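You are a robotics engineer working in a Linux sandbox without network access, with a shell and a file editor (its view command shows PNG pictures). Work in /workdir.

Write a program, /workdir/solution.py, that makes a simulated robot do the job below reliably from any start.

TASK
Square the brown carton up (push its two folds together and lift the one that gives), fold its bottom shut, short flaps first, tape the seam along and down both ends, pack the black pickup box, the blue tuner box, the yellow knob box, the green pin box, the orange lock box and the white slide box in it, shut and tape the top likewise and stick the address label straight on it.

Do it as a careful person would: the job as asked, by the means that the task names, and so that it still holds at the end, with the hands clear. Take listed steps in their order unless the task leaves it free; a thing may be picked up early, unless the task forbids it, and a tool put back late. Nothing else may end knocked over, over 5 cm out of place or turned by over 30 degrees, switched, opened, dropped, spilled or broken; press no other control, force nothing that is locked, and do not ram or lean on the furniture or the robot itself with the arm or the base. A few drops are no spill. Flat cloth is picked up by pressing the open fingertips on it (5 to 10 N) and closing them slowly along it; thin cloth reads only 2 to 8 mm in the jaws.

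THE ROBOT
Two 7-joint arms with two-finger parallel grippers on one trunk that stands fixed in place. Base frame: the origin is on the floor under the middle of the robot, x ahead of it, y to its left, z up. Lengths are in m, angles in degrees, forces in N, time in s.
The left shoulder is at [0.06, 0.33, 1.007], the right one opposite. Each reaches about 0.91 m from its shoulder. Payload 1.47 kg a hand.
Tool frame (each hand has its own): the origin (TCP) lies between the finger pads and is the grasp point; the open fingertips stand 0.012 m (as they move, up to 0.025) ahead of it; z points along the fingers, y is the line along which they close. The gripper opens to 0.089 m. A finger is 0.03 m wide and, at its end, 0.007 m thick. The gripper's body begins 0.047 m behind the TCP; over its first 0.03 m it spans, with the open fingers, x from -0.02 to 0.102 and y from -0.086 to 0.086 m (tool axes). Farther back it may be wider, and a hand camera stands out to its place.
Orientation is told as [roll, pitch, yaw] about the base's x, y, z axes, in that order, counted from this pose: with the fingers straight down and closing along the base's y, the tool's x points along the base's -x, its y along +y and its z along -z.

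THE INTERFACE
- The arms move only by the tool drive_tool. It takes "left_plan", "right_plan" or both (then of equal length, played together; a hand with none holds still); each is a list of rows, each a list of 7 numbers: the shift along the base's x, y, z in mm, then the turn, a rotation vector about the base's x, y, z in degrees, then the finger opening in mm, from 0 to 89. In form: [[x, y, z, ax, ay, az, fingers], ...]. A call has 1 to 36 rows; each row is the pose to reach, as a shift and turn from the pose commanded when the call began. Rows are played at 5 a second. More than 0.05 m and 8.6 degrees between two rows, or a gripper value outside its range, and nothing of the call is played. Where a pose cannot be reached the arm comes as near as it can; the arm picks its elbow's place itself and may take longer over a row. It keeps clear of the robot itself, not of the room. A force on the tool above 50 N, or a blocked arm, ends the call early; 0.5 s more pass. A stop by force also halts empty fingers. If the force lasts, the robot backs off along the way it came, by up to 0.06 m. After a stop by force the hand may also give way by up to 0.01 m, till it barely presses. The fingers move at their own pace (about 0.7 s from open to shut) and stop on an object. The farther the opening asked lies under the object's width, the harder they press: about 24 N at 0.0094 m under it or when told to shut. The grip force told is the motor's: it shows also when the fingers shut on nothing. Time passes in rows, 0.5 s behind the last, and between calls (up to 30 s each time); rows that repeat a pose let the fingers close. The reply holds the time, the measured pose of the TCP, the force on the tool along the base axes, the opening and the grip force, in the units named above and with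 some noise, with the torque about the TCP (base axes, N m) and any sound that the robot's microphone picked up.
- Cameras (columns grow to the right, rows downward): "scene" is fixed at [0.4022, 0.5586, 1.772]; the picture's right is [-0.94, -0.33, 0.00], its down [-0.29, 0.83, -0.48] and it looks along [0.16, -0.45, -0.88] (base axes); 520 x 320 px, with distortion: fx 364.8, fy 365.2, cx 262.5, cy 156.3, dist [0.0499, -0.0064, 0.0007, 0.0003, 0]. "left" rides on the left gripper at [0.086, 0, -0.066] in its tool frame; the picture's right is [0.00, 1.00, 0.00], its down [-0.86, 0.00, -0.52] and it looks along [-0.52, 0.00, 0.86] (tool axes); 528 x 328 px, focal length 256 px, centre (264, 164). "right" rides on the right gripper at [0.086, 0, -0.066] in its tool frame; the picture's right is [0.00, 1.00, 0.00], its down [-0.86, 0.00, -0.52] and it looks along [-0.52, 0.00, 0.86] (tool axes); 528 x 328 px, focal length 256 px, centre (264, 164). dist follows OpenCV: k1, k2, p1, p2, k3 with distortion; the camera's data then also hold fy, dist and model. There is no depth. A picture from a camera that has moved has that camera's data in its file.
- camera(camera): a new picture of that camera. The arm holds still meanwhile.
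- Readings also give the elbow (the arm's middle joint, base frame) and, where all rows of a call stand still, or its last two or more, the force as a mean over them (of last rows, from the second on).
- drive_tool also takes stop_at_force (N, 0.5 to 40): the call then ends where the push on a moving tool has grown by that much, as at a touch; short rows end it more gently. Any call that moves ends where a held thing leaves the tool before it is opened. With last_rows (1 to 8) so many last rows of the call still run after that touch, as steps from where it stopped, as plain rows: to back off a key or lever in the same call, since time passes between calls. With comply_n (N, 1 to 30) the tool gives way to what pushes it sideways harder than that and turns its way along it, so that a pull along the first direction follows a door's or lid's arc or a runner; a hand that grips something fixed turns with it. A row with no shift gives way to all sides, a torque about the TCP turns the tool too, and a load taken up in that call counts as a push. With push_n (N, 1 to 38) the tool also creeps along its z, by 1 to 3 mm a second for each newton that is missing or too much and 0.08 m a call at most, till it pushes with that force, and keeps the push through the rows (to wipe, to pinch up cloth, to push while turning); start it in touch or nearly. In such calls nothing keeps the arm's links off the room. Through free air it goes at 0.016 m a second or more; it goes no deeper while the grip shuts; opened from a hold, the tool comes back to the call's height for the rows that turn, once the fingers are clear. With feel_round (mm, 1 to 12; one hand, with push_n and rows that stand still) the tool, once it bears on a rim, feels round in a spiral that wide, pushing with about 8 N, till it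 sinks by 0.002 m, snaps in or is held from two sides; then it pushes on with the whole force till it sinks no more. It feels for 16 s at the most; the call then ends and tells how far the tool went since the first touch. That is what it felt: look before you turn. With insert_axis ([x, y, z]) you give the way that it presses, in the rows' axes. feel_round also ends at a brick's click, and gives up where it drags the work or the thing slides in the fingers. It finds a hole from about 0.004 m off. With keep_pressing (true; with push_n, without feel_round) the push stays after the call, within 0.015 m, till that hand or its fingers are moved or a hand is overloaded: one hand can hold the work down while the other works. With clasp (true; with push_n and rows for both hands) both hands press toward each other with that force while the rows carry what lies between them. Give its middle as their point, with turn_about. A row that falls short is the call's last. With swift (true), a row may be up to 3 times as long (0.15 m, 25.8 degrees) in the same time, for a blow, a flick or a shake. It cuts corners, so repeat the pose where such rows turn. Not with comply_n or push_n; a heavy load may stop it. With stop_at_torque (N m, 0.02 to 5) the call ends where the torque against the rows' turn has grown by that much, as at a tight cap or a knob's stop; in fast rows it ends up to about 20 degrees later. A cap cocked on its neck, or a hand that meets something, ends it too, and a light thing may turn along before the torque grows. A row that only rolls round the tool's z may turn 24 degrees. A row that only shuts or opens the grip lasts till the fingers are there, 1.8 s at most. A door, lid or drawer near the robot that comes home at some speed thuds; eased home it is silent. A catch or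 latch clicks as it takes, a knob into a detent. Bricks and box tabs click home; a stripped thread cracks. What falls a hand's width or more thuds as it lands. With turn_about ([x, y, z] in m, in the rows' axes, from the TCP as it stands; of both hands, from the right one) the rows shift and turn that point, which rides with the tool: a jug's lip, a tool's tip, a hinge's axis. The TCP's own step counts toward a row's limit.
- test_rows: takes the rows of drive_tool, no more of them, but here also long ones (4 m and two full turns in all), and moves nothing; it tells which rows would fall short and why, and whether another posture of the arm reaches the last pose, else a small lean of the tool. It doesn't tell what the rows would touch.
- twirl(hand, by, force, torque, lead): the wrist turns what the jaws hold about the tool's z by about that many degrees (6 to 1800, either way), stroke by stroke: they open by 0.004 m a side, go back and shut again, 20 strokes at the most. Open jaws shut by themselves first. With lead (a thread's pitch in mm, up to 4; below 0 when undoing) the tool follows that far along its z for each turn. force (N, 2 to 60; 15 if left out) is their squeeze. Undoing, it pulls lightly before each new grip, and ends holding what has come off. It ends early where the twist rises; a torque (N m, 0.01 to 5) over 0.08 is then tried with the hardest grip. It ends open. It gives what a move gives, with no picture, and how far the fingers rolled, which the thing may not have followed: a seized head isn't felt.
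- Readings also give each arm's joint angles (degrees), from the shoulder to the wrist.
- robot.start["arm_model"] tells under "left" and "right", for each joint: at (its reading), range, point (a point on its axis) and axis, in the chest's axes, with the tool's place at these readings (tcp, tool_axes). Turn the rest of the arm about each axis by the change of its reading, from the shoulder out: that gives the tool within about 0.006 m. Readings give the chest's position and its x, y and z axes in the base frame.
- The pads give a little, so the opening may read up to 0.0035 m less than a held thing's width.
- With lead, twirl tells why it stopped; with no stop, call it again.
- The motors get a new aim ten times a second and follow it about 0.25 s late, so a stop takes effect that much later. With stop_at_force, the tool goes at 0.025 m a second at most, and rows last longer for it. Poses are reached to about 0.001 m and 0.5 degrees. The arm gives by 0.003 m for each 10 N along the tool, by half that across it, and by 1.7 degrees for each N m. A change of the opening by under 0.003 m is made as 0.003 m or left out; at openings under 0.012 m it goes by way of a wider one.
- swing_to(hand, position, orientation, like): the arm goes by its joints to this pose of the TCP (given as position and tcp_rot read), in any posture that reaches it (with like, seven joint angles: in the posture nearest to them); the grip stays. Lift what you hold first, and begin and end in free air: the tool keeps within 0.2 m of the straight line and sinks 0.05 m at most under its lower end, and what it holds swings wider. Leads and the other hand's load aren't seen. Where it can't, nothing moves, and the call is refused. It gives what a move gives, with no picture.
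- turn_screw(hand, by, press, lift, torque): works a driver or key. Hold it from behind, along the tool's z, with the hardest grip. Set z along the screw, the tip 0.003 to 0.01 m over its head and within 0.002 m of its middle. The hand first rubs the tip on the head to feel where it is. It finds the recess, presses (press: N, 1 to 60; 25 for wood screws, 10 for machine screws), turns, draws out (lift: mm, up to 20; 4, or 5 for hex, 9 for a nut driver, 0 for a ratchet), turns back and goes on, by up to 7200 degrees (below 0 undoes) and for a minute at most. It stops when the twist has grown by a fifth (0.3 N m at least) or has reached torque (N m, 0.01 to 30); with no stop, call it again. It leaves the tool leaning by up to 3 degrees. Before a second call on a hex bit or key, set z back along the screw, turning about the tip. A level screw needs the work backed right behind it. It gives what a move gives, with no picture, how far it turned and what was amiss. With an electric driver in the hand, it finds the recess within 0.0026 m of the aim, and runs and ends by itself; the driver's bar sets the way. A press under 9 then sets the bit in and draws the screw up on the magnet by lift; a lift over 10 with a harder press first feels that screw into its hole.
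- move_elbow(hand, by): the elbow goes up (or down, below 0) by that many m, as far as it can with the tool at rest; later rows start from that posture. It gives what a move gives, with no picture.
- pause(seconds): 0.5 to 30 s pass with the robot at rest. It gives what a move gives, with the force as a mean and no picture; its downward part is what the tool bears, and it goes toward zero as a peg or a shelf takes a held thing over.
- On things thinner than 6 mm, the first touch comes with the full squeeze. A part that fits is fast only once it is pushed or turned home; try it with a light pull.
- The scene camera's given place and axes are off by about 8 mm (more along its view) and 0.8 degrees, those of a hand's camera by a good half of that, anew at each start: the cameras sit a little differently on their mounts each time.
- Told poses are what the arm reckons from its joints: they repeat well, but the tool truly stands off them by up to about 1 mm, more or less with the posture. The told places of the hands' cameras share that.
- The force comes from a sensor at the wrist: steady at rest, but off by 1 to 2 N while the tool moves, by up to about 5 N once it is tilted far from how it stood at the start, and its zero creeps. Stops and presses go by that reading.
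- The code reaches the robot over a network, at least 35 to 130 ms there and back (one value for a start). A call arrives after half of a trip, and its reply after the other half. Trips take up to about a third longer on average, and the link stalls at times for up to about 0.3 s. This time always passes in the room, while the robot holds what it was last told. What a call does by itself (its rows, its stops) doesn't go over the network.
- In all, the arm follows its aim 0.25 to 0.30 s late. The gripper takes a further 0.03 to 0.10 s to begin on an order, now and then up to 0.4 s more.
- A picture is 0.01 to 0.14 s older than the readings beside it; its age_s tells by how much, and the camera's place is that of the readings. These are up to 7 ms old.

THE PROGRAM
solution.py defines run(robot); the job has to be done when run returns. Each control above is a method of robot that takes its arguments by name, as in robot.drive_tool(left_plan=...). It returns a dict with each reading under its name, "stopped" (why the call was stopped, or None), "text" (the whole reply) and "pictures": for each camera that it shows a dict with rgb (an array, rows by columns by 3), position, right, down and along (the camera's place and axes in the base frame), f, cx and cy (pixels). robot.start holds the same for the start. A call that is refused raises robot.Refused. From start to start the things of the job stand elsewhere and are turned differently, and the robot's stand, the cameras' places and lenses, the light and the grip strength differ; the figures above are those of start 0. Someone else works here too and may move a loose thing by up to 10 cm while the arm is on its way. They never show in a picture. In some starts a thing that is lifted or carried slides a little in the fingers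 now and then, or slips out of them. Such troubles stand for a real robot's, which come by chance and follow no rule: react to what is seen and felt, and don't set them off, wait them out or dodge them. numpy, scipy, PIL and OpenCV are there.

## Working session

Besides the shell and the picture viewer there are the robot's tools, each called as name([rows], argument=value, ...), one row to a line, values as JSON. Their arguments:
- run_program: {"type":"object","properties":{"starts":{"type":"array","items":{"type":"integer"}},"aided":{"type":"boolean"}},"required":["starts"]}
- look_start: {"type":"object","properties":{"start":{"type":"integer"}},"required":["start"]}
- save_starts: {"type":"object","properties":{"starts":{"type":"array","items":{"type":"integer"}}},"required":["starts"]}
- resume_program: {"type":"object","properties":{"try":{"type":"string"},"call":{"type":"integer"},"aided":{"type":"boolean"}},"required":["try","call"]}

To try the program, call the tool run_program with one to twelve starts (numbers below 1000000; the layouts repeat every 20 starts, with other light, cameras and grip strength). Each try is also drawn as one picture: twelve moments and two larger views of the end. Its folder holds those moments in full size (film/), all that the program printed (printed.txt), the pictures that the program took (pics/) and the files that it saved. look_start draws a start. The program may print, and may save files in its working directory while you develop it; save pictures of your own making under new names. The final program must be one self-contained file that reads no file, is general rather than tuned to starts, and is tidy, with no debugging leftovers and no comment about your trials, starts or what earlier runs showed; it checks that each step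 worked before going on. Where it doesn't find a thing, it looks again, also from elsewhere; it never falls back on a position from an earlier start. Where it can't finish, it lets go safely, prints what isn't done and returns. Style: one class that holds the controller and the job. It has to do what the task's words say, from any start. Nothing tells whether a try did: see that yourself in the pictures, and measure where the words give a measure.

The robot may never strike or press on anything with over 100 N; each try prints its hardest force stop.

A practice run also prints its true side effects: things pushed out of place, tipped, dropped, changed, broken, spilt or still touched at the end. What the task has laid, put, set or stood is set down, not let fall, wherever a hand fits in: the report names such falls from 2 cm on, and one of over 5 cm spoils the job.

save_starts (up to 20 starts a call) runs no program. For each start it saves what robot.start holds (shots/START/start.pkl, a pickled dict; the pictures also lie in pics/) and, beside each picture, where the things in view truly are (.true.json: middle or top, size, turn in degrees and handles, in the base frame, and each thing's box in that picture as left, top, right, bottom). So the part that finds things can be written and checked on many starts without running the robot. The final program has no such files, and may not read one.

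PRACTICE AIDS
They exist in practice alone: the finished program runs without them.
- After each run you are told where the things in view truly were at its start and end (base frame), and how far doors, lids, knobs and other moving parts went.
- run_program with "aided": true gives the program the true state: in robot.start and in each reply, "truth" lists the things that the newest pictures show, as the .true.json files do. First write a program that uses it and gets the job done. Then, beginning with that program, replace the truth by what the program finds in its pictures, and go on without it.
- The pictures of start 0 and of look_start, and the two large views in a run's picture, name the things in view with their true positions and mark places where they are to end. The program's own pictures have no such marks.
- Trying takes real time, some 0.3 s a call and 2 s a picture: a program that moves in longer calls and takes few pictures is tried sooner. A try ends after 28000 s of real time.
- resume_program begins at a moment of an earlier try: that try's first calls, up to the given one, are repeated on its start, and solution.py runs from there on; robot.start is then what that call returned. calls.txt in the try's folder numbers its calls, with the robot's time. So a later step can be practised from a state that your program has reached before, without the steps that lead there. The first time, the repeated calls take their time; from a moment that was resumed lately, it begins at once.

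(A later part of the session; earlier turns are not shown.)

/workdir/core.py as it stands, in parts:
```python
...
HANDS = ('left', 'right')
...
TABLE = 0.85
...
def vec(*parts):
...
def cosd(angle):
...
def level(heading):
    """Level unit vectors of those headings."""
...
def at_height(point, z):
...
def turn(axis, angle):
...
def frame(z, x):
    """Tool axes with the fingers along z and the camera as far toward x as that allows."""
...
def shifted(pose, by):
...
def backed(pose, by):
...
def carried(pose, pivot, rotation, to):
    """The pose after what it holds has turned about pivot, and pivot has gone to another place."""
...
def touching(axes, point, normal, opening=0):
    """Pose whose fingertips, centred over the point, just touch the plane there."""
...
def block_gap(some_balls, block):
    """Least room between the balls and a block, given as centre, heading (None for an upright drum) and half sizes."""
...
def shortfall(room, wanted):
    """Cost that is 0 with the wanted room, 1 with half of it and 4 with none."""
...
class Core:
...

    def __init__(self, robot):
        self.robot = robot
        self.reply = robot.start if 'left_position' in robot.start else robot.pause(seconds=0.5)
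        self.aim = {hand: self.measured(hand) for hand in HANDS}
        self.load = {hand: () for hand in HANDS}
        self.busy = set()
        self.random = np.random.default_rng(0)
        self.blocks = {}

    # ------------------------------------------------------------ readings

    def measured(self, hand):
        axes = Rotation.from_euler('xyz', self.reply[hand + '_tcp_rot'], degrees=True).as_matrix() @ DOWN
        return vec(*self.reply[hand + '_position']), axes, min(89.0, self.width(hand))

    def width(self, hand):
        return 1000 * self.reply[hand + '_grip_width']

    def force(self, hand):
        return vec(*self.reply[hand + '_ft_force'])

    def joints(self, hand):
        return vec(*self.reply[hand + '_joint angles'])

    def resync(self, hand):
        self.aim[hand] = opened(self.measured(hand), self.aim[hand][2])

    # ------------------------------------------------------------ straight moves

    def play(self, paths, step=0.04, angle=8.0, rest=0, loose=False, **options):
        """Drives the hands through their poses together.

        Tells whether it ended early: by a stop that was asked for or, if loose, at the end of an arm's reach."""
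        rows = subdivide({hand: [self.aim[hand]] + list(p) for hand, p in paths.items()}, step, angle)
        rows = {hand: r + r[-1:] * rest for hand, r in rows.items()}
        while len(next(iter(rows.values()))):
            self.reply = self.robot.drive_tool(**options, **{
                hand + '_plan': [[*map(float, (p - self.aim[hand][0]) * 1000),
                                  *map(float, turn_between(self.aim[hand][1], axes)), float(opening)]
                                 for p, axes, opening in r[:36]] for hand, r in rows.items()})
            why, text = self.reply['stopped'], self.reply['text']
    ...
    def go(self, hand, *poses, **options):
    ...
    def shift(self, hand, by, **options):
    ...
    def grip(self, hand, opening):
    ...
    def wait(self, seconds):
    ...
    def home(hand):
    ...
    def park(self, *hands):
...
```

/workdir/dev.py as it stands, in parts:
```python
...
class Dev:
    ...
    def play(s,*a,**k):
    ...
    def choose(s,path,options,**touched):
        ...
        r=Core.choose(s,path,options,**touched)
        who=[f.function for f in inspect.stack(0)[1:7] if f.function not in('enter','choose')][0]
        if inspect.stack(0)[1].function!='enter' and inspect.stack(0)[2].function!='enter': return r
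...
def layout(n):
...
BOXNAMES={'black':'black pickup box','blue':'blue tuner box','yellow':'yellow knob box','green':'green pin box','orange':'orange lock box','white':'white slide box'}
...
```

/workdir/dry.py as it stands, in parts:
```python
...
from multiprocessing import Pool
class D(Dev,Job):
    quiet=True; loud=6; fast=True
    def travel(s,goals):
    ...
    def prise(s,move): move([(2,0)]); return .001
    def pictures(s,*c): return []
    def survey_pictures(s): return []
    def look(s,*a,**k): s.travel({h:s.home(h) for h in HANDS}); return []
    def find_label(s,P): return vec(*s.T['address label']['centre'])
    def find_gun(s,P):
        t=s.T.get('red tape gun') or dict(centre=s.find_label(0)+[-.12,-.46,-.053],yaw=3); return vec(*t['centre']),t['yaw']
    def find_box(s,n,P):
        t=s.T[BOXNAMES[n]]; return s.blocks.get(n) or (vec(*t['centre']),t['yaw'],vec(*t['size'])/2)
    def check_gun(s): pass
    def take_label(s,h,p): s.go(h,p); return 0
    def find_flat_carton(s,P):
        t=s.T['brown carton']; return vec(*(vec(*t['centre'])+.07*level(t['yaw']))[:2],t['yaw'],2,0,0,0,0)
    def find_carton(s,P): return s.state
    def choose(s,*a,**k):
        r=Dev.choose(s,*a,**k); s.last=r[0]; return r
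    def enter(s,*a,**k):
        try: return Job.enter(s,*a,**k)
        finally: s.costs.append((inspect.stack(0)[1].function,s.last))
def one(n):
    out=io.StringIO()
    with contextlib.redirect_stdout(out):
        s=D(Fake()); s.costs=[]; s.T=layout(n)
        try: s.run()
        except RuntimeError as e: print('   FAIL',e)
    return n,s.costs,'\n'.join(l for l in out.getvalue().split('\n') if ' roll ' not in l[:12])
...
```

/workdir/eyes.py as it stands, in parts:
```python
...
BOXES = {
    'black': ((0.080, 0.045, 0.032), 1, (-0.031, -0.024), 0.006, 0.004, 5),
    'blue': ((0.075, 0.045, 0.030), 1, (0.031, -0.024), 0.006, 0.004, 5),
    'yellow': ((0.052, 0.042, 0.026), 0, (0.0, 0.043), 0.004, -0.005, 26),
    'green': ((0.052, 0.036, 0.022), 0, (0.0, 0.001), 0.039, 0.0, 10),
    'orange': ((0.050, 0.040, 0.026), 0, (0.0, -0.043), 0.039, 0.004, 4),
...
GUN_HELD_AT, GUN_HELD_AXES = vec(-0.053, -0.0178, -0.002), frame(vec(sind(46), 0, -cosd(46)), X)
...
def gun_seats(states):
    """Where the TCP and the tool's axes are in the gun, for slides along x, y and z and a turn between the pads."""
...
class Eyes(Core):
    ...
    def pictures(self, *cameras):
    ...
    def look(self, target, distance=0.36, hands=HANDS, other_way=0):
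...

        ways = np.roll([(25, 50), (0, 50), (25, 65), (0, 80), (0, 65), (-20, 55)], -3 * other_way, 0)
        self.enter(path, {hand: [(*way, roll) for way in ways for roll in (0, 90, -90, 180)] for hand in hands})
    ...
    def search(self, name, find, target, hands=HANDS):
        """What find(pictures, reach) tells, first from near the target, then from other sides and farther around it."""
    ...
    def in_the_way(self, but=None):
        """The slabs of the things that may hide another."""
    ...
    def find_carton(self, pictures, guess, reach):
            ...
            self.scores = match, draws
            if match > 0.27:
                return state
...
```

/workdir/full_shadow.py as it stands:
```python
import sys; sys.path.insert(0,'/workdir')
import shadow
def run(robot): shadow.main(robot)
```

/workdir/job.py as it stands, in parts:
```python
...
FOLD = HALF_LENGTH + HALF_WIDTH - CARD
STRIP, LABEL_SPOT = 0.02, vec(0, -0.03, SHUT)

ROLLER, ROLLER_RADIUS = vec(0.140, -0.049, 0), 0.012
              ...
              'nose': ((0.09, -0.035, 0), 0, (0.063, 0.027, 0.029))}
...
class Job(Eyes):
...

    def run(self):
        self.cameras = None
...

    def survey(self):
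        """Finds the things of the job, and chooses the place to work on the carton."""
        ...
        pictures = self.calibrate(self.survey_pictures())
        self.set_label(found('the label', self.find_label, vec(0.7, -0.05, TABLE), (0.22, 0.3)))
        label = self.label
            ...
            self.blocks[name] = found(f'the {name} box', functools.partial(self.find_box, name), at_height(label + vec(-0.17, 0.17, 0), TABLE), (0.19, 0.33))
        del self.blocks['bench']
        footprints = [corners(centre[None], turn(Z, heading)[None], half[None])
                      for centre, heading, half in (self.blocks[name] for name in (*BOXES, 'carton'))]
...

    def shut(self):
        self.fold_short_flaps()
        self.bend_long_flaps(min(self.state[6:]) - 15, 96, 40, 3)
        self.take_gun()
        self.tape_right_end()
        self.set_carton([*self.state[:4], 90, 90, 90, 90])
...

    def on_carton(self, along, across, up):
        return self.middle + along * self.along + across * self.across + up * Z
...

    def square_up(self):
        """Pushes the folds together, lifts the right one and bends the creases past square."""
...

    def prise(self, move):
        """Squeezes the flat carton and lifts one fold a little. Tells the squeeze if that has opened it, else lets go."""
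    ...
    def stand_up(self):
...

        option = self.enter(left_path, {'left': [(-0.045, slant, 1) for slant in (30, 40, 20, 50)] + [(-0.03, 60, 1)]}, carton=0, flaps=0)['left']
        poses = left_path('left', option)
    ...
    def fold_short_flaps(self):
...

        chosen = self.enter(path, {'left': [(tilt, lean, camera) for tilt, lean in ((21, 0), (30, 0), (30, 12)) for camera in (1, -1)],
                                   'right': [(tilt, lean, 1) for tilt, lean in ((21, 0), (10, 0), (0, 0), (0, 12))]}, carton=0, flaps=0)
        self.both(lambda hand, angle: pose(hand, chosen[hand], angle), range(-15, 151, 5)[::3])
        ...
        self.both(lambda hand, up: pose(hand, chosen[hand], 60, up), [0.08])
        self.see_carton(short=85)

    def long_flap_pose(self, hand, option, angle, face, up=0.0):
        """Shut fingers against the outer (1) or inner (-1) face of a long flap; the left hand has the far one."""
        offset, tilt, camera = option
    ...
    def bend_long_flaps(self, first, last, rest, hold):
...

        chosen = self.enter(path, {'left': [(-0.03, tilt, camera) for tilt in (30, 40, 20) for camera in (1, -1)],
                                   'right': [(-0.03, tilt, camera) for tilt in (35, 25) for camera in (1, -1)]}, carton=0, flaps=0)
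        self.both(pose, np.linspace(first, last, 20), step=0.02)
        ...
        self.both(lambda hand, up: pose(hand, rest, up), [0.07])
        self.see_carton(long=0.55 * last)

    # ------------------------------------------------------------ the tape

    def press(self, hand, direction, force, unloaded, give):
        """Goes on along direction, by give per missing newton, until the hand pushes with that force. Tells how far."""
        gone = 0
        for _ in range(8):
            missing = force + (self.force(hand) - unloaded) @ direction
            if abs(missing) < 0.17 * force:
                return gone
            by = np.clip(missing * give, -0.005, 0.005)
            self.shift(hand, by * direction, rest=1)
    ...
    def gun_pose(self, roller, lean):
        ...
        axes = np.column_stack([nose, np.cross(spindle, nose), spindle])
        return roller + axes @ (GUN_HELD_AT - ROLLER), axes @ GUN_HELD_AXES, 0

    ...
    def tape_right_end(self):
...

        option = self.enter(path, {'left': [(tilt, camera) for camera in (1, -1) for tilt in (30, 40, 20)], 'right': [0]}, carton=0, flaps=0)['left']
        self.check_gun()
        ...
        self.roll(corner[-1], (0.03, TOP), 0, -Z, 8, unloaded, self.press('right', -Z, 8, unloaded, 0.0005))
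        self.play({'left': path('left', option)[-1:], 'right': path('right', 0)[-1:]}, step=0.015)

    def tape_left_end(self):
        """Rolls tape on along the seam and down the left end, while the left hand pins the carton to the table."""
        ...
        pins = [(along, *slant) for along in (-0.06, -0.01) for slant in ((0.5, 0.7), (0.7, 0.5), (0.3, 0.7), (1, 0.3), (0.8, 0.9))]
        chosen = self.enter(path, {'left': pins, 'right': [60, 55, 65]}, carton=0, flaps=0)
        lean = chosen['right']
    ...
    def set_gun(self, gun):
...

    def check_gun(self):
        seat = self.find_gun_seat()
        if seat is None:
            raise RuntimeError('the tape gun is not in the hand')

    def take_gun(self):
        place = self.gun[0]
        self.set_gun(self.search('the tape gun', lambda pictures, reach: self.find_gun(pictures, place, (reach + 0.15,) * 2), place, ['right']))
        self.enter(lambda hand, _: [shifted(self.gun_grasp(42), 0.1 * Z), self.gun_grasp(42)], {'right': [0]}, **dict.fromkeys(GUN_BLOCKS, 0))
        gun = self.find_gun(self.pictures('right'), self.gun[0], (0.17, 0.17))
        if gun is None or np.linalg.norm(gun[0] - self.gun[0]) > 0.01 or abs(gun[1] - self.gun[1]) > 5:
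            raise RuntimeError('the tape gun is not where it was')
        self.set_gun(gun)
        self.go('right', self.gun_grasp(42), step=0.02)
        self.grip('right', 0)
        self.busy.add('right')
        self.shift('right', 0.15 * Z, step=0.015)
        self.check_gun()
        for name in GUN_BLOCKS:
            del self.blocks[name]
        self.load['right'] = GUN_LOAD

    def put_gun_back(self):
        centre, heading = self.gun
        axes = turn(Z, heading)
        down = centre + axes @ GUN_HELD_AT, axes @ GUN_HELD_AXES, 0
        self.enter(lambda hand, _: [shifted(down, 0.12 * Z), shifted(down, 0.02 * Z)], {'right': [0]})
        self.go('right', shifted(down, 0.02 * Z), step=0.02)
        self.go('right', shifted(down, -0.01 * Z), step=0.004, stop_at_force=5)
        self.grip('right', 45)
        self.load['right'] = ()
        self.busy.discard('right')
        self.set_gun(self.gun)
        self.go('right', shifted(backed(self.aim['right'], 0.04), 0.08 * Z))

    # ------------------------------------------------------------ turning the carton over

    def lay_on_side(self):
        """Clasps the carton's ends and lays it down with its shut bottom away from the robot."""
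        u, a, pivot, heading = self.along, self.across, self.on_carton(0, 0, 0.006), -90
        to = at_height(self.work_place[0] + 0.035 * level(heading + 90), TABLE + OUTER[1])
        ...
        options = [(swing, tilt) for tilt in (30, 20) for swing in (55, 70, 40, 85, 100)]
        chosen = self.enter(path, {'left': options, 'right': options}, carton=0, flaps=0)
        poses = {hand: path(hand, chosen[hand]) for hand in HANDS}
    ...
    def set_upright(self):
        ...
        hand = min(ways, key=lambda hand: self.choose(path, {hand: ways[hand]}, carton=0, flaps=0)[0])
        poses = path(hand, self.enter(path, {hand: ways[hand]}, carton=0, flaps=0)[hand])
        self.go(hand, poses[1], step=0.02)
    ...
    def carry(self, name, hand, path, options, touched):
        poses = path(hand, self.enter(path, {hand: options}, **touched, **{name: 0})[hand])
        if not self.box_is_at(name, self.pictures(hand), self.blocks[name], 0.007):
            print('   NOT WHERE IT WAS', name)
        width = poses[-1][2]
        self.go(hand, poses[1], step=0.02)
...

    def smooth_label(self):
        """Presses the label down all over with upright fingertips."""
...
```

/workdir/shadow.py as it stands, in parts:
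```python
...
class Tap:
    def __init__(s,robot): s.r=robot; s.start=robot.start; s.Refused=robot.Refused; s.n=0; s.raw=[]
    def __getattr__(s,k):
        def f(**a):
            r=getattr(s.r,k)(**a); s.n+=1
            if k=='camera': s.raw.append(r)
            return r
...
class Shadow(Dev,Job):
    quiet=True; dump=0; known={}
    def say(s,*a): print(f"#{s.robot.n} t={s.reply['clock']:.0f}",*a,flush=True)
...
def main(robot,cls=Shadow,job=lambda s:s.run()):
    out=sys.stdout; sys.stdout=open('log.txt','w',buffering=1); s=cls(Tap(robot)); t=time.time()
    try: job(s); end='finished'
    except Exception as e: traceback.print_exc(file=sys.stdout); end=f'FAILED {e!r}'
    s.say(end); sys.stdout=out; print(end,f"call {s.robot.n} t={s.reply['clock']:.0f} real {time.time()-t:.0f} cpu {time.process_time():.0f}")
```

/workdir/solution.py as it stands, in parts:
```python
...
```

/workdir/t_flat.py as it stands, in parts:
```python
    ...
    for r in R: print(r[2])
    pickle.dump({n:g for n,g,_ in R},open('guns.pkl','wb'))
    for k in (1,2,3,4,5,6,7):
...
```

View /workdir/v/a.png

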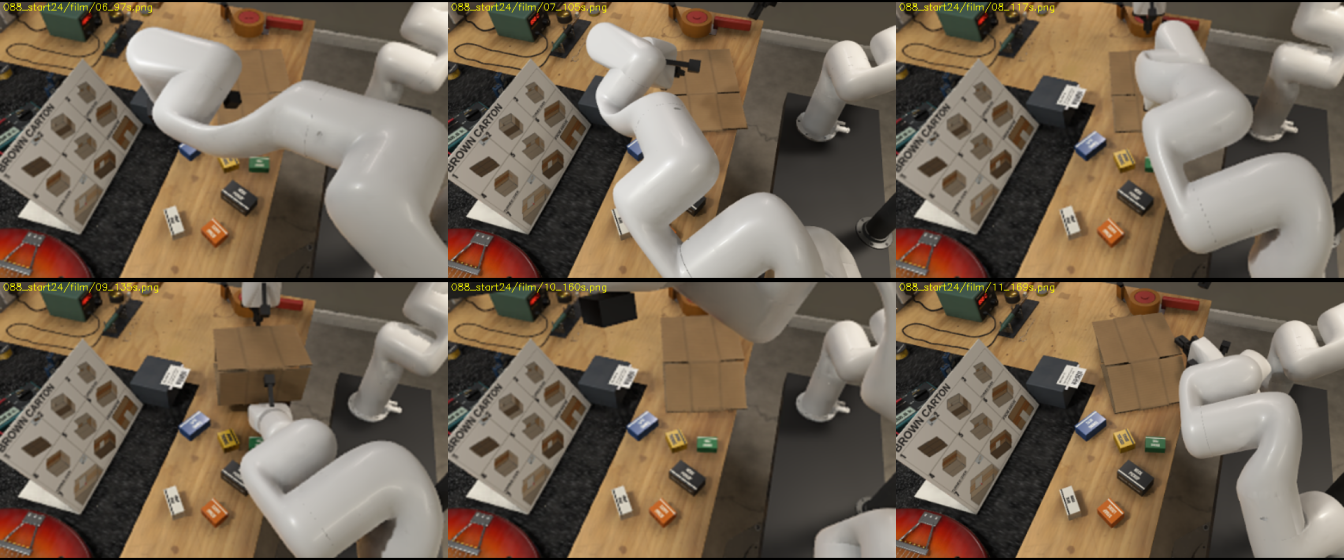

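```bash
cd /workdir
python - <<'E'
s=open('job.py').read()
a=s.index('    def run(self):'); b=s.index('    def survey(self):')
s=s[:a]+'''    def __init__(self, robot):
        super().__init__(robot)
        self.cameras = self.gun_place = self.seat = None
        self.doubted = np.zeros(3)

    def steps(self):
        def shut(end):
            return [(f'fold the short {end} flaps', self.fold_short_flaps), (f'fold the long {end} flaps', self.fold_long_flaps),
                    (f'tape the {end} from one end', self.tape_right_end), (f'tape the {end} to the other end', self.tape_left_end),
                    ('put the tape gun back', self.put_gun_back)]

        return [('find the things', self.survey), ('square the carton up', self.square_up), ('stand it up', self.stand_up),
                *shut('bottom'), ('lay it on its side', self.lay_on_side), ('set it upright', self.set_upright),
                ('spread its flaps', self.spread_flaps), *[(f'pack the {name} box', functools.partial(self.pack, name)) for name in BOXES],
                *shut('top'), ('stick the label on', self.stick_label), ('smooth the label', self.smooth_label)]

    def run(self, first=0):
        steps = self.steps()
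        for k, (what, step) in list(enumerate(steps))[first:]:
            if not self.insist(what, step):
                print('Not done:', ', '.join(what for what, _ in steps[k:]))
                break
        self.insist('clear the hands', self.finish)

    def insist(self, what, step):
        """Does the step, and after a mishap begins it again with a new look. Tells whether it got done."""
        for attempt in range(4):
            try:
                if attempt:
                    self.recover()
                step()
                return True
            except (RuntimeError, self.robot.Refused) as mishap:
                print(f'Could not {what}: {mishap}')
        return False

    def confirm(self, name, place, seen):
        """Stops the step if a thing isn't seen at its place, unless a new look has just found it there again."""
        if not seen and np.linalg.norm(place - self.doubted) > 0.005:
            self.doubted = place
            raise RuntimeError(f'{name} is not where it was')

    def recover(self):
        self.free_hands()
        if 'carton' in self.blocks:
            self.see_carton()

    def free_hands(self):
        """Sets down what the hands carry, except a tool or label, and takes them off the work."""
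        for hand in HANDS:
            self.resync(hand)
        if self.load['right'] and self.width('right') < 15:
            self.load['right'], self.seat = (), None
            self.busy.discard('right')
        carrying = [hand for hand in self.busy if not self.load[hand]]
        if carrying:
            self.play({hand: [shifted(self.aim[hand], -0.2 * Z)] for hand in carrying}, step=0.006, stop_at_force=4, loose=True)
            self.let_go(*carrying)
        for hand in HANDS:
            if self.aim[hand][0][2] < TABLE + 0.3:
                self.go(hand, backed(self.aim[hand], 0.03), shifted(backed(self.aim[hand], 0.03), 0.07 * Z), step=0.015, loose=True)

    def finish(self):
        self.free_hands()
        self.put_gun_back()
        self.park(*HANDS)

'''+s[b:]
s=s.replace("""        self.set_label(found('the label'""","""        del self.blocks['bench']
        self.set_label(found('the label'""").replace("""        del self.blocks['bench']
        footprints""","        footprints")
a=s.index('    def shut(self):'); b=s.index('    def on_carton(')
s=s[:a]+'''    def approach(self, path, options):
        """Brings the hands to the first poses of their paths at the carton, and makes sure that it is still there."""
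        chosen = self.enter(path, options, carton=0, flaps=0)
        self.confirm('the carton', self.middle, self.carton_is_there())
        return chosen

'''+s[b:]
# squaring
a=s.index('    def square_up(self):'); b=s.index('    def prise(self')
s=s[:a]+'''    def squaring_path(self, hand, stance):
        return ([self.fold_pose(hand, stance, HOLDS[0], 2, squeeze, up) for squeeze, up in ((-0.008, 0.06), (0, 0))]
                + [self.fold_pose(hand, stance, HOLDS[0], angle) for angle in (35, 60, 85, 105, 70, 40)])

    def make_room(self):
        """Slides the flat carton, if need be, to where the fingers fit in beside both of its folds."""
        start = self.state
        others = [block for name, block in self.blocks.items() if name not in ('carton', 'flaps')]
        outline = np.array([(x, y, 0, 0) for x in np.linspace(-FOLD, FOLD, 24) for y in np.linspace(-OPEN, OPEN, 16)])
        fingers = np.array([(side * (FOLD + out), -0.01, 0.015, 0.02) for side in (1, -1) for out in (0.01, 0.025)])

        def room(shape, state):
            placed = np.column_stack([at_height(state, TABLE + 0.01) + shape[:, :3] @ turn(Z, state[2]).T, shape[:, 3]])
            return min(block_gap(placed, block) for block in others)

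        def cost(move):
            state = start + move
            return (shortfall(room(fingers, state), 0.02) + shortfall(room(outline, state), 0.012)
                    + np.hypot(*move[:2]) / 0.08 + abs(move[2]) / 40 + 0.3 * move.any())

        moves = [vec(x / 100, y / 100, angle, 0, 0, 0, 0, 0) for x in range(-4, 5) for y in range(-4, 7) for angle in range(-20, 21, 5)]
        ways = []
        for move in sorted(moves, key=cost)[:8]:
            self.set_carton(start + move)
            ways.append((cost(move) + self.choose(self.squaring_path, STANCES, carton=0, flaps=0)[0] / 3, move))
        self.set_carton(start)
        move = min(ways, key=lambda way: way[0])[1]
        print('   room', [(round(c, 1), (m[:3] * [1000, 1000, 1]).round().tolist()) for c, m in ways[:4]], room(fingers, start).round(3))
        if move.any():
            self.slide(at_height(start + move, self.middle[2]), move[2])

    def slide(self, to, angle):
        """Draws the flat carton over the table under the open fingertips."""
        def path(hand, option):
            press = touching(frame(-Z, option * self.across), self.on_carton(0.02, 0, 0.006), Z, 70)
            end = carried(press, self.middle, turn(Z, angle), to)
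            return [shifted(press, 0.05 * Z), press, end, shifted(end, 0.05 * Z)]

        hand = min(HANDS, key=lambda hand: self.choose(path, {hand: [1, -1]}, carton=0, flaps=0)[0])
        _, press, end, clear = path(hand, self.approach(path, {hand: [1, -1]})[hand])
        unloaded = self.force(hand)
        self.go(hand, shifted(press, 0.002 * Z), step=0.01)
        depth = self.press(hand, -Z, 9, unloaded, 0.0004)
        self.go(hand, shifted(end, (0.002 - depth) * Z), step=0.004, angle=1.5, rest=2)
        self.go(hand, clear, step=0.015)
        self.see_carton(to, self.heading + angle)

    def square_up(self):
        """Pushes the folds together, lifts the right one and bends the creases past square."""
        def move(stops, **options):
            self.both(lambda hand, stop: self.fold_pose(hand, stance, hold, *stop), stops, **options)

        self.see_carton()
        if self.state[3] > 22:
            return
        self.make_room()
        stance = self.approach(self.squaring_path, STANCES)['left']
        for hold in HOLDS:
            squeeze = self.prise(move)
            if squeeze:
                break
        else:
            raise RuntimeError('the carton does not open')
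        move([(angle, np.interp(angle, [16, 40, 85], [squeeze, 0.007, 0])) for angle in (18, 21, *range(25, 106, 5))])
        self.wait(6)
        move([(angle,) for angle in range(100, 34, -5)] + [(35, -0.01), (35, -0.01, 0.1)])
        self.see_carton(self.on_carton(-HALF_WIDTH * (1 - cosd(40)), 0, 0), shear=36)
        if self.state[3] < 22:
            raise RuntimeError('the carton has fallen flat again')

'''+s[b:]
s=s.replace("STRIP, LABEL_SPOT =","""# How the hands stand at the folds (offset along the fold, lean), and how high and slanted the right one holds its fold.
STANCES = {'left': [(-0.01, lean) for lean in (0, 12, 24)], 'right': [(-0.01, 0)]}
HOLDS = [(0.0065, 8), (0.002, 1), (0.008, 8), (0.003, -6)]
STRIP, LABEL_SPOT =""")
s=s.replace("""self.enter(left_path, {'left': [(-0.045, slant, 1) for slant in (30, 40, 20, 50)] + [(-0.03, 60, 1)]}, carton=0, flaps=0)['left']""","""self.approach(left_path, {'left': [(-0.045, slant, 1) for slant in (30, 40, 20, 50)] + [(-0.03, 60, 1)]})['left']""")
s=s.replace("""chosen = self.enter(path, {'left': [(tilt, lean, camera) for tilt, lean in ((21, 0), (30, 0), (30, 12)) for camera in (1, -1)],
                                   'right': [(tilt, lean, 1) for tilt, lean in ((21, 0), (10, 0), (0, 0), (0, 12))]}, carton=0, flaps=0)""",
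"""chosen = self.approach(path, {'left': [(tilt, lean, camera) for tilt, lean in ((21, 0), (30, 0), (30, 12)) for camera in (1, -1)],
                                      'right': [(tilt, lean, 1) for tilt, lean in ((21, 0), (10, 0), (0, 0), (0, 12))]})""")
s=s.replace("""chosen = self.enter(path, {'left': [(-0.03, tilt, camera) for tilt in (30, 40, 20) for camera in (1, -1)],
                                   'right': [(-0.03, tilt, camera) for tilt in (35, 25) for camera in (1, -1)]}, carton=0, flaps=0)""",
"""chosen = self.approach(path, {'left': [(-0.03, tilt, camera) for tilt in (30, 40, 20) for camera in (1, -1)],
                                      'right': [(-0.03, tilt, camera) for tilt in (35, 25) for camera in (1, -1)]})""")
s=s.replace("""        self.see_carton(long=0.55 * last)
""","""        self.see_carton(long=0.55 * last)

    def fold_long_flaps(self):
        self.bend_long_flaps(min(self.state[6:]) - 15, 96, 40, 3)
        if min(self.state[6:]) < 25:
            raise RuntimeError('a long flap still stands up')

    def spread_flaps(self):
        self.bend_long_flaps(max(*self.state[6:], 0) + 10, -85, -30, 8)
        if max(self.state[6:]) > -25:
            raise RuntimeError('a long flap is still in the way')
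""")
s=s.replace("""        self.see_carton(short=85)
""","""        self.see_carton(short=85)
        if min(self.state[4:6]) < 65:
            raise RuntimeError('a short flap has sprung back')
""")
s=s.replace("""option = self.enter(path, {'left': [(tilt, camera) for camera in (1, -1) for tilt in (30, 40, 20)], 'right': [0]}, carton=0, flaps=0)['left']""",
"""self.take_gun()
        option = self.approach(path, {'left': [(tilt, camera) for camera in (1, -1) for tilt in (30, 40, 20)], 'right': [0]})['left']""")
s=s.replace("""'right': path('right', 0)[-1:]}, step=0.015)
""","""'right': path('right', 0)[-1:]}, step=0.015)
        self.set_carton([*self.state[:4], 90, 90, 90, 90])
""")
s=s.replace("""chosen = self.enter(path, {'left': pins, 'right': [60, 55, 65]}, carton=0, flaps=0)""","""self.take_gun()
        chosen = self.approach(path, {'left': pins, 'right': [60, 55, 65]})""")
s=s.replace("""        return roller + axes @ (GUN_HELD_AT - ROLLER), axes @ GUN_HELD_AXES, 0""","""        return roller + axes @ (self.seat[0] - ROLLER), axes @ self.seat[1], 0""")
a=s.index('    def check_gun(self):'); b=s.index('    # ------------------------------------------------------------ turning')
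s=s[:a]+'''    def check_gun(self):
        """Notes how the tape gun sits in the hand, and puts it back if it has slid too far to work with."""
        slide = self.find_gun_seat()
        if slide is None:
            raise RuntimeError('the tape gun is not seen in the hand')
        self.seat = [part[0] for part in gun_seats(slide[None])]
        if abs(slide[0]) > 0.012 or abs(slide[3]) > 8:
            self.free_hands()
            self.put_gun_back()
            raise RuntimeError('the tape gun has slid in the fingers')

    def take_gun(self):
        if self.load['right']:
            return
        place = self.gun[0]
        self.set_gun(self.search('the tape gun', lambda pictures, reach: self.find_gun(pictures, place, (reach + 0.1,) * 2), place, ['right']))
        self.enter(lambda hand, _: [shifted(self.gun_grasp(42), 0.1 * Z), self.gun_grasp(42)], {'right': [0]}, **dict.fromkeys(GUN_BLOCKS, 0))
        gun = self.refind_gun()
        self.confirm('the tape gun', self.gun[0], gun)
        self.set_gun(gun or self.gun)
        self.go('right', self.gun_grasp(42), step=0.02)
        self.grip('right', 0)
        if not 19 < self.width('right') < 25:
            self.grip('right', 45)
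            raise RuntimeError('the handle is not between the fingers')
        self.busy.add('right')
        self.load['right'], self.seat, self.gun_place = GUN_LOAD, (GUN_HELD_AT, GUN_HELD_AXES), self.gun_place or self.gun
        self.shift('right', 0.15 * Z, step=0.015)
        for name in GUN_BLOCKS:
            del self.blocks[name]
        self.check_gun()

    def put_gun_back(self):
        if not self.load['right']:
            return
        centre, heading = self.gun_place
        down = centre + turn(Z, heading) @ self.seat[0], turn(Z, heading) @ self.seat[1], 0
        self.enter(lambda hand, _: [shifted(down, 0.12 * Z), shifted(down, 0.02 * Z)], {'right': [0]})
        self.go('right', shifted(down, 0.02 * Z), step=0.02)
        self.go('right', shifted(down, -0.01 * Z), step=0.004, stop_at_force=5)
        self.grip('right', 45)
        self.load['right'] = ()
        self.busy.discard('right')
        self.set_gun(self.gun_place)
        self.go('right', shifted(backed(self.aim['right'], 0.04), 0.08 * Z))
        self.see_carton()

'''+s[b:]
s=s.replace("chosen = self.enter(path, {'left': options, 'right': options}, carton=0, flaps=0)","chosen = self.approach(path, {'left': options, 'right': options})")
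s=s.replace("poses = path(hand, self.enter(path, {hand: ways[hand]}, carton=0, flaps=0)[hand])","poses = path(hand, self.approach(path, {hand: ways[hand]})[hand])")
s=s.replace("""        if not self.box_is_at(name, self.pictures(hand), self.blocks[name], 0.007):
            print('   NOT WHERE IT WAS', name)
""","""        self.confirm(f'the {name} box', self.blocks[name][0], self.box_is_at(name, self.pictures(hand), self.blocks[name], 0.007))
""")
s=s.replace("""    def smooth_label(self):""","""    def stick_label(self):
        self.lay_label(*self.fetch_label())
        self.see_carton()

    def smooth_label(self):""")
open('job.py','w').write(s)
s=open('eyes.py').read()
s+='''
    def carton_is_there(self):
        cameras = [camera for camera in CAMERAS if not self.load.get(camera)]
        match, state = fit(functools.partial(carton_slabs, self.lying, self.taped), self.pictures(*cameras), self.state,
                           vec(0.015, 0.015, 5, 6, 8, 8, 8, 8), self.in_the_way('carton'), leads=2)
        self.scores = match, *(1000 * (state - self.state)[:2]), *(state - self.state)[2:4]
        return match > 0.2 and math.dist(state[:2], self.state[:2]) < 0.007 and abs(state[2] - self.state[2]) < 3
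'''
s=s.replace("""        ways = np.roll(""","""        hands = [hand for hand in hands if hand not in self.busy]
        ways = np.roll(""").replace("if match > 0.27:","if match > 0.3:")
open('eyes.py','w').write(s)
s=open('shadow.py').read()
s=s.replace("""            r=getattr(s.r,k)(**a); s.n+=1
""","""            s.n+=1
            try: r=getattr(s.r,k)(**a)
            except s.Refused as e: pickle.dump((s.n,k,a,str(e)),s.trace); raise
            pickle.dump((s.n,k,a,{q:v for q,v in r.items() if q not in('pictures','truth')}),s.trace); s.trace.flush()
""").replace("s.n=0; s.raw=[]","s.n=0; s.raw=[]; s.trace=open('trace.pkl','wb')")
s=s.replace("quiet=True; dump=0; known={}","""quiet=False; dump=0; known={}
    def insist(s,what,step):
        names=[w for w,_ in s.steps()]; s.k=names.index(what,getattr(s,'k',-1)+1) if what in names else 99
        s.say('STEP',s.k,what); pickle.dump((s.robot.n,{k:v for k,v in s.__dict__.items() if k not in('robot','reply','lastP','lastpics','infos')}),open(f'snap{s.k:02}.pkl','wb'))
        if s.k<99 and s.k>=getattr(s,'last_step',99): raise KeyboardInterrupt
        ok=Job.insist(s,what,step)
        if not ok: s.gave_up=what
        return ok
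    def recover(s): s.mishaps=getattr(s,'mishaps',0)+1; s.say('RECOVER'); Job.recover(s)
    def refind_gun(s):
        r=Job.refind_gun(s); return s.report('regun',s.lastpics,r,s.true(s.lastpics,'red tape gun'),360)
    def carton_is_there(s):
        ok=Job.carton_is_there(s); P=s.lastpics; t,res=s.true_carton(P,s.state); s.keep('there',P,true=t,lying=s.lying,taped=s.taped)
        s.say('BAD'*(not ok),f'd{s.dump} there',ok,np.round(s.scores,2),'' if t is None else f'true off {((t-s.state)*[1000,1000,1,1,1,1,1,1]).round().astype(int)}'); return ok""")
s=s.replace("""    try: job(s); end='finished'
""","""    try: job(s); end='gave up at '+s.gave_up if hasattr(s,'gave_up') else 'finished'
    except KeyboardInterrupt: end='paused'
""").replace("print(end,f\"call","print(end,f\"mishaps {getattr(s,'mishaps',0)} call")
s+='''
def resume(robot,snap,last=99,cls=Shadow):
    def job(s):
        n,d=pickle.load(open(snap,'rb')); k=d['k']; [d.pop(x,0) for x in ('last_step','gave_up','mishaps')]; s.__dict__.update(d); s.k=k-1; s.robot.n+=n; s.last_step=last; s.run(k)
    main(robot,cls,job)
'''
open('shadow.py','w').write(s)
E
cat > mkres.py <<'E'
"""python mkres.py RUNDIR STEP [LAST]: writes a solution.py that resumes at that step; prints the call."""
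import sys,pickle,glob; sys.path.insert(0,'/workdir')
d=glob.glob(f'/workdir/runs/{sys.argv[1]}*')[0]; f=f'{d}/snap{int(sys.argv[2]):02}.pkl'
open('/workdir/solution.py','w').write(f"import sys; sys.path.insert(0,'/workdir')\nimport shadow\ndef run(robot): shadow.resume(robot,{f!r},{(sys.argv[3:]+[99])[0]})\n")
print(d[9:],'call',pickle.load(open(f,'rb'))[0])
E
python - <<'E'
import pickle,glob,numpy as np,sys
sys.path.insert(0,'/workdir')
from dev import layout
G={int(k):v for k,v in {0:(-125,-452,11),3:(-74,-454,4),11:(-88,-460,-4),5:(-116,-434,10),8:(-117,-467,0),9:(-76,-421,13),10:(-120,-471,-2),12:(-110,-477,-5),1:(-111,-433,0),2:(-121,-472,5),4:(-130,-471,3),6:(-119,-462,1),7:(-79,-443,4)}.items()}
pickle.dump(G,open('guns.pkl','wb'))
s=open('dry.py').read()
a=s.index('    def pictures(s,*c)'); b=s.index('    def choose(s')
s=s[:a]+'''    def pictures(s,*c): return []
    def survey_pictures(s): return []
    def calibrate(s,P): return P
    def look(s,*a,**k): s.travel({h:s.home(h) for h in HANDS if h not in s.busy}); return []
    def find_label(s,P,*a): return vec(*s.T['address label']['centre']),0
    def find_gun(s,P,*a):
        g=G.get(s.n,(-120,-460,3)); return at_height(s.label+vec(g[0],g[1],0)/1000,.879),g[2]
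    def refind_gun(s): return s.gun
    def find_box(s,n,P,*a):
        t=s.T[BOXNAMES[n]]; return s.blocks.get(n) or (vec(*t['centre']),t['yaw'],vec(*t['size'])/2)
    def box_is_at(s,*a): return True
    def carton_is_there(s): return True
    def find_gun_seat(s): return np.zeros(4)
    def width(s,h): return 22 if h=='right' and Job.width(s,h)==0 else Job.width(s,h)
    def take_label(s,h,p): s.go(h,p); return 0
    def find_carton(s,P,guess,reach):
        if 'carton' in s.blocks: return guess
        t=s.T['brown carton']; return vec(*(vec(*t['centre'])+.07*level(t['yaw']))[:2],t['yaw'],2,0,0,0,0)
    def insist(s,what,step):
        if what==UNTIL: raise RuntimeError('')
        step(); return True
'''+s[b:]
s=s.replace("s.T=layout(n)","s.T=layout(n); s.n=n").replace("class D(","import pickle,os; G=pickle.load(open('/workdir/guns.pkl','rb')); UNTIL=os.environ.get('UNTIL')\nclass D(").replace("except RuntimeError as e: print('   FAIL',e)","except RuntimeError as e: print('   FAIL'*bool(str(e)),e)")
s=s.replace("inspect.stack(0)[1].function,s.last","[f.function for f in inspect.stack(0)[1:3] if f.function!='approach'][0],s.last")
open('dry.py','w').write(s)
s=open('dev.py').read()
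s=s.replace("if f.function not in('enter','choose')]","if f.function not in('enter','choose','approach')]")
open('dev.py','w').write(s)
E
UNTIL='stand it up' python dry.py 0 1 2 3 4 5 6 7 8 9 10 11 12 13 14 15 16 17 18 19 | grep -v '^ *$' | cut -c1-200 | tail -42
```

```text
 0 
 1 
 2 
 3 
 4 
 5 
 6 
 7 
 8 
 9 
10 
11 
12 
13 
14 
15 
16 
17 
18 
19 
0    room [(np.float64(2.1), [0.0, 0.0, 10.0]), (np.float64(1.9), [0.0, 10.0, 5.0]), (np.float64(1.2), [0.0, 20.0, 0.0]), (np.float64(1.3), [-10.0, 20.0, 0.0])] 0.003
1    room [(np.float64(2.5), [-20.0, 10.0, 0.0]), (np.float64(4.9), [-20.0, 0.0, 5.0]), (np.float64(2.4), [-20.0, 10.0, 5.0]), (np.float64(1.4), [-30.0, 20.0, 0.0])] 0.014
2    room [(np.float64(0.7), [0.0, -10.0, 0.0]), (np.float64(0.7), [0.0, 0.0, 0.0]), (np.float64(0.8), [-10.0, -10.0, 0.0]), (np.float64(0.7), [10.0, -10.0, 0.0])] 0.013
3    room [(np.float64(0.4), [0.0, 0.0, 0.0]), (np.float64(0.7), [-10.0, 0.0, 0.0]), (np.float64(1.8), [0.0, -10.0, 0.0]), (np.float64(0.7), [0.0, 0.0, -5.0])] 0.027
4    room [(np.float64(0.4), [0.0, 0.0, 0.0]), (np.float64(1.0), [-10.0, 0.0, 0.0]), (np.float64(0.7), [0.0, 0.0, -5.0]), (np.float64(1.0), [0.0, 0.0, 5.0])] 0.029
5    room [(np.float64(4.7), [0.0, 10.0, 0.0]), (np.float64(1.6), [-10.0, 10.0, 0.0]), (np.float64(2.1), [0.0, 20.0, 0.0]), (np.float64(0.9), [-20.0, 10.0, 0.0])] 0.014
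6    room [(np.float64(0.9), [-20.0, 20.0, 0.0]), (np.float64(2.3), [0.0, 0.0, -15.0]), (np.float64(1.0), [0.0, 30.0, 0.0]), (np.float64(1.0), [-10.0, 20.0, 0.0])] -0.005
7    room [(np.float64(0.3), [0.0, 0.0, 0.0]), (np.float64(0.7), [-10.0, 0.0, 0.0]), (np.float64(0.7), [0.0, -10.0, 0.0]), (np.float64(0.7), [0.0, 0.0, 5.0])] 0.023
8    room [(np.float64(0.8), [0.0, 0.0, 10.0]), (np.float64(0.9), [-10.0, -10.0, 5.0]), (np.float64(0.9), [-10.0, -20.0, 0.0]), (np.float64(0.9), [-20.0, -10.0, 0.0])] -0.004
9    room [(np.float64(0.2), [0.0, 0.0, 0.0]), (np.float64(0.7), [-10.0, 0.0, 0.0]), (np.float64(0.7), [0.0, -10.0, 0.0]), (np.float64(0.7), [0.0, 0.0, -5.0])] 0.043
10    room [(np.float64(0.7), [0.0, -10.0, 0.0]), (np.float64(0.7), [0.0, 0.0, -5.0]), (np.float64(0.7), [-10.0, -10.0, 0.0]), (np.float64(0.8), [10.0, -10.0, 0.0])] 0.038
11    room [(np.float64(1.1), [-20.0, 20.0, 0.0]), (np.float64(2.3), [-10.0, 0.0, -10.0]), (np.float64(1.4), [0.0, 0.0, -15.0]), (np.float64(2.7), [0.0, 10.0, -10.0])] -0.009
12    room [(np.float64(0.7), [0.0, 0.0, 0.0]), (np.float64(1.0), [-10.0, 0.0, 0.0]), (np.float64(1.5), [0.0, -10.0, 0.0]), (np.float64(0.8), [-10.0, -10.0, 0.0])] 0.018
13    room [(np.float64(0.3), [0.0, 0.0, 0.0]), (np.float64(0.7), [-10.0, 0.0, 0.0]), (np.float64(0.7), [0.0, -10.0, 0.0]), (np.float64(0.7), [0.0, 0.0, -5.0])] 0.038
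14    room [(np.float64(2.3), [-10.0, 0.0, -10.0]), (np.float64(1.7), [0.0, 10.0, -10.0]), (np.float64(1.0), [0.0, 30.0, 0.0]), (np.float64(1.2), [-20.0, 10.0, -5.0])] -0.007
15    room [(np.float64(0.8), [0.0, 0.0, 0.0]), (np.float64(0.7), [-10.0, 0.0, 0.0]), (np.float64(0.7), [0.0, 0.0, -5.0]), (np.float64(0.8), [-10.0, 10.0, 0.0])] 0.019
16    room [(np.float64(0.4), [0.0, 0.0, 0.0]), (np.float64(0.7), [-10.0, 0.0, 0.0]), (np.float64(0.7), [0.0, -10.0, 0.0]), (np.float64(0.8), [0.0, 0.0, -5.0])] 0.031
17    room [(np.float64(0.3), [0.0, 0.0, 0.0]), (np.float64(0.7), [-10.0, 0.0, 0.0]), (np.float64(0.7), [0.0, -10.0, 0.0]), (np.float64(0.8), [0.0, 0.0, -5.0])] 0.044
18    room [(np.float64(0.7), [0.0, -10.0, 0.0]), (np.float64(0.7), [0.0, 0.0, 0.0]), (np.float64(0.7), [-10.0, -10.0, 0.0]), (np.float64(0.7), [10.0, -10.0, 0.0])] 0.013
19    room [(np.float64(1.0), [0.0, 0.0, 0.0]), (np.float64(1.3), [-10.0, 0.0, 0.0]), (np.float64(1.4), [0.0, -10.0, 0.0]), (np.float64(1.2), [0.0, 0.0, -5.0])] 0.03
```

```bash
cd /workdir; sed -i 's/+ 0.3 \* move.any())/+ 0.8 * move.any())/; s/for squeeze, up in ((-0.008, 0.06), (0, 0))\]/for squeeze, up in ((-0.008, 0.06), (-0.008, 0))]/' job.py
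sed -i "s/print('   room', \[(round(c, 1), (m\[:3\] \* \[1000, 1000, 1\]).round().tolist()) for c, m in ways\[:4\]\], room(fingers, start).round(3))/print('   room', round(min(c for c, _ in ways), 1), (move[:3] * [1000, 1000, 1]).round(), room(fingers, start).round(3))/" job.py
UNTIL='stand it up' python dry.py 0 1 2 3 4 5 6 7 8 9 10 11 12 13 14 15 16 17 18 19 | grep room | tr '\n' ';'; cp full_shadow.py solution.py
```

```text
0    room 1.9 [-20.  20.   0.] 0.003;1    room 2.3 [-20.  20.   0.] 0.014;2    room 0.7 [0. 0. 0.] 0.013;3    room 1.2 [-10.   0.   0.] 0.027;4    room 0.4 [0. 0. 0.] 0.029;5    room 1.5 [-20.  10.   0.] 0.014;6    room 1.4 [-20.  20.   0.] -0.005;7    room 0.3 [0. 0. 0.] 0.023;8    room 1.3 [ 0.  0. 10.] -0.004;9    room 0.2 [0. 0. 0.] 0.043;10    room 0.9 [0. 0. 0.] 0.038;11    room 2.0 [-10.  30.   0.] -0.009;12    room 1.2 [0. 0. 0.] 0.018;13    room 0.3 [0. 0. 0.] 0.038;14    room 1.5 [ 0. 30.  0.] -0.007;15    room 1.3 [-10.  10.   0.] 0.019;16    room 0.4 [0. 0. 0.] 0.031;17    room 0.3 [0. 0. 0.] 0.044;18    room 0.7 [0. 0. 0.] 0.013;19    room 1.0 [0. 0. 0.] 0.03;
```

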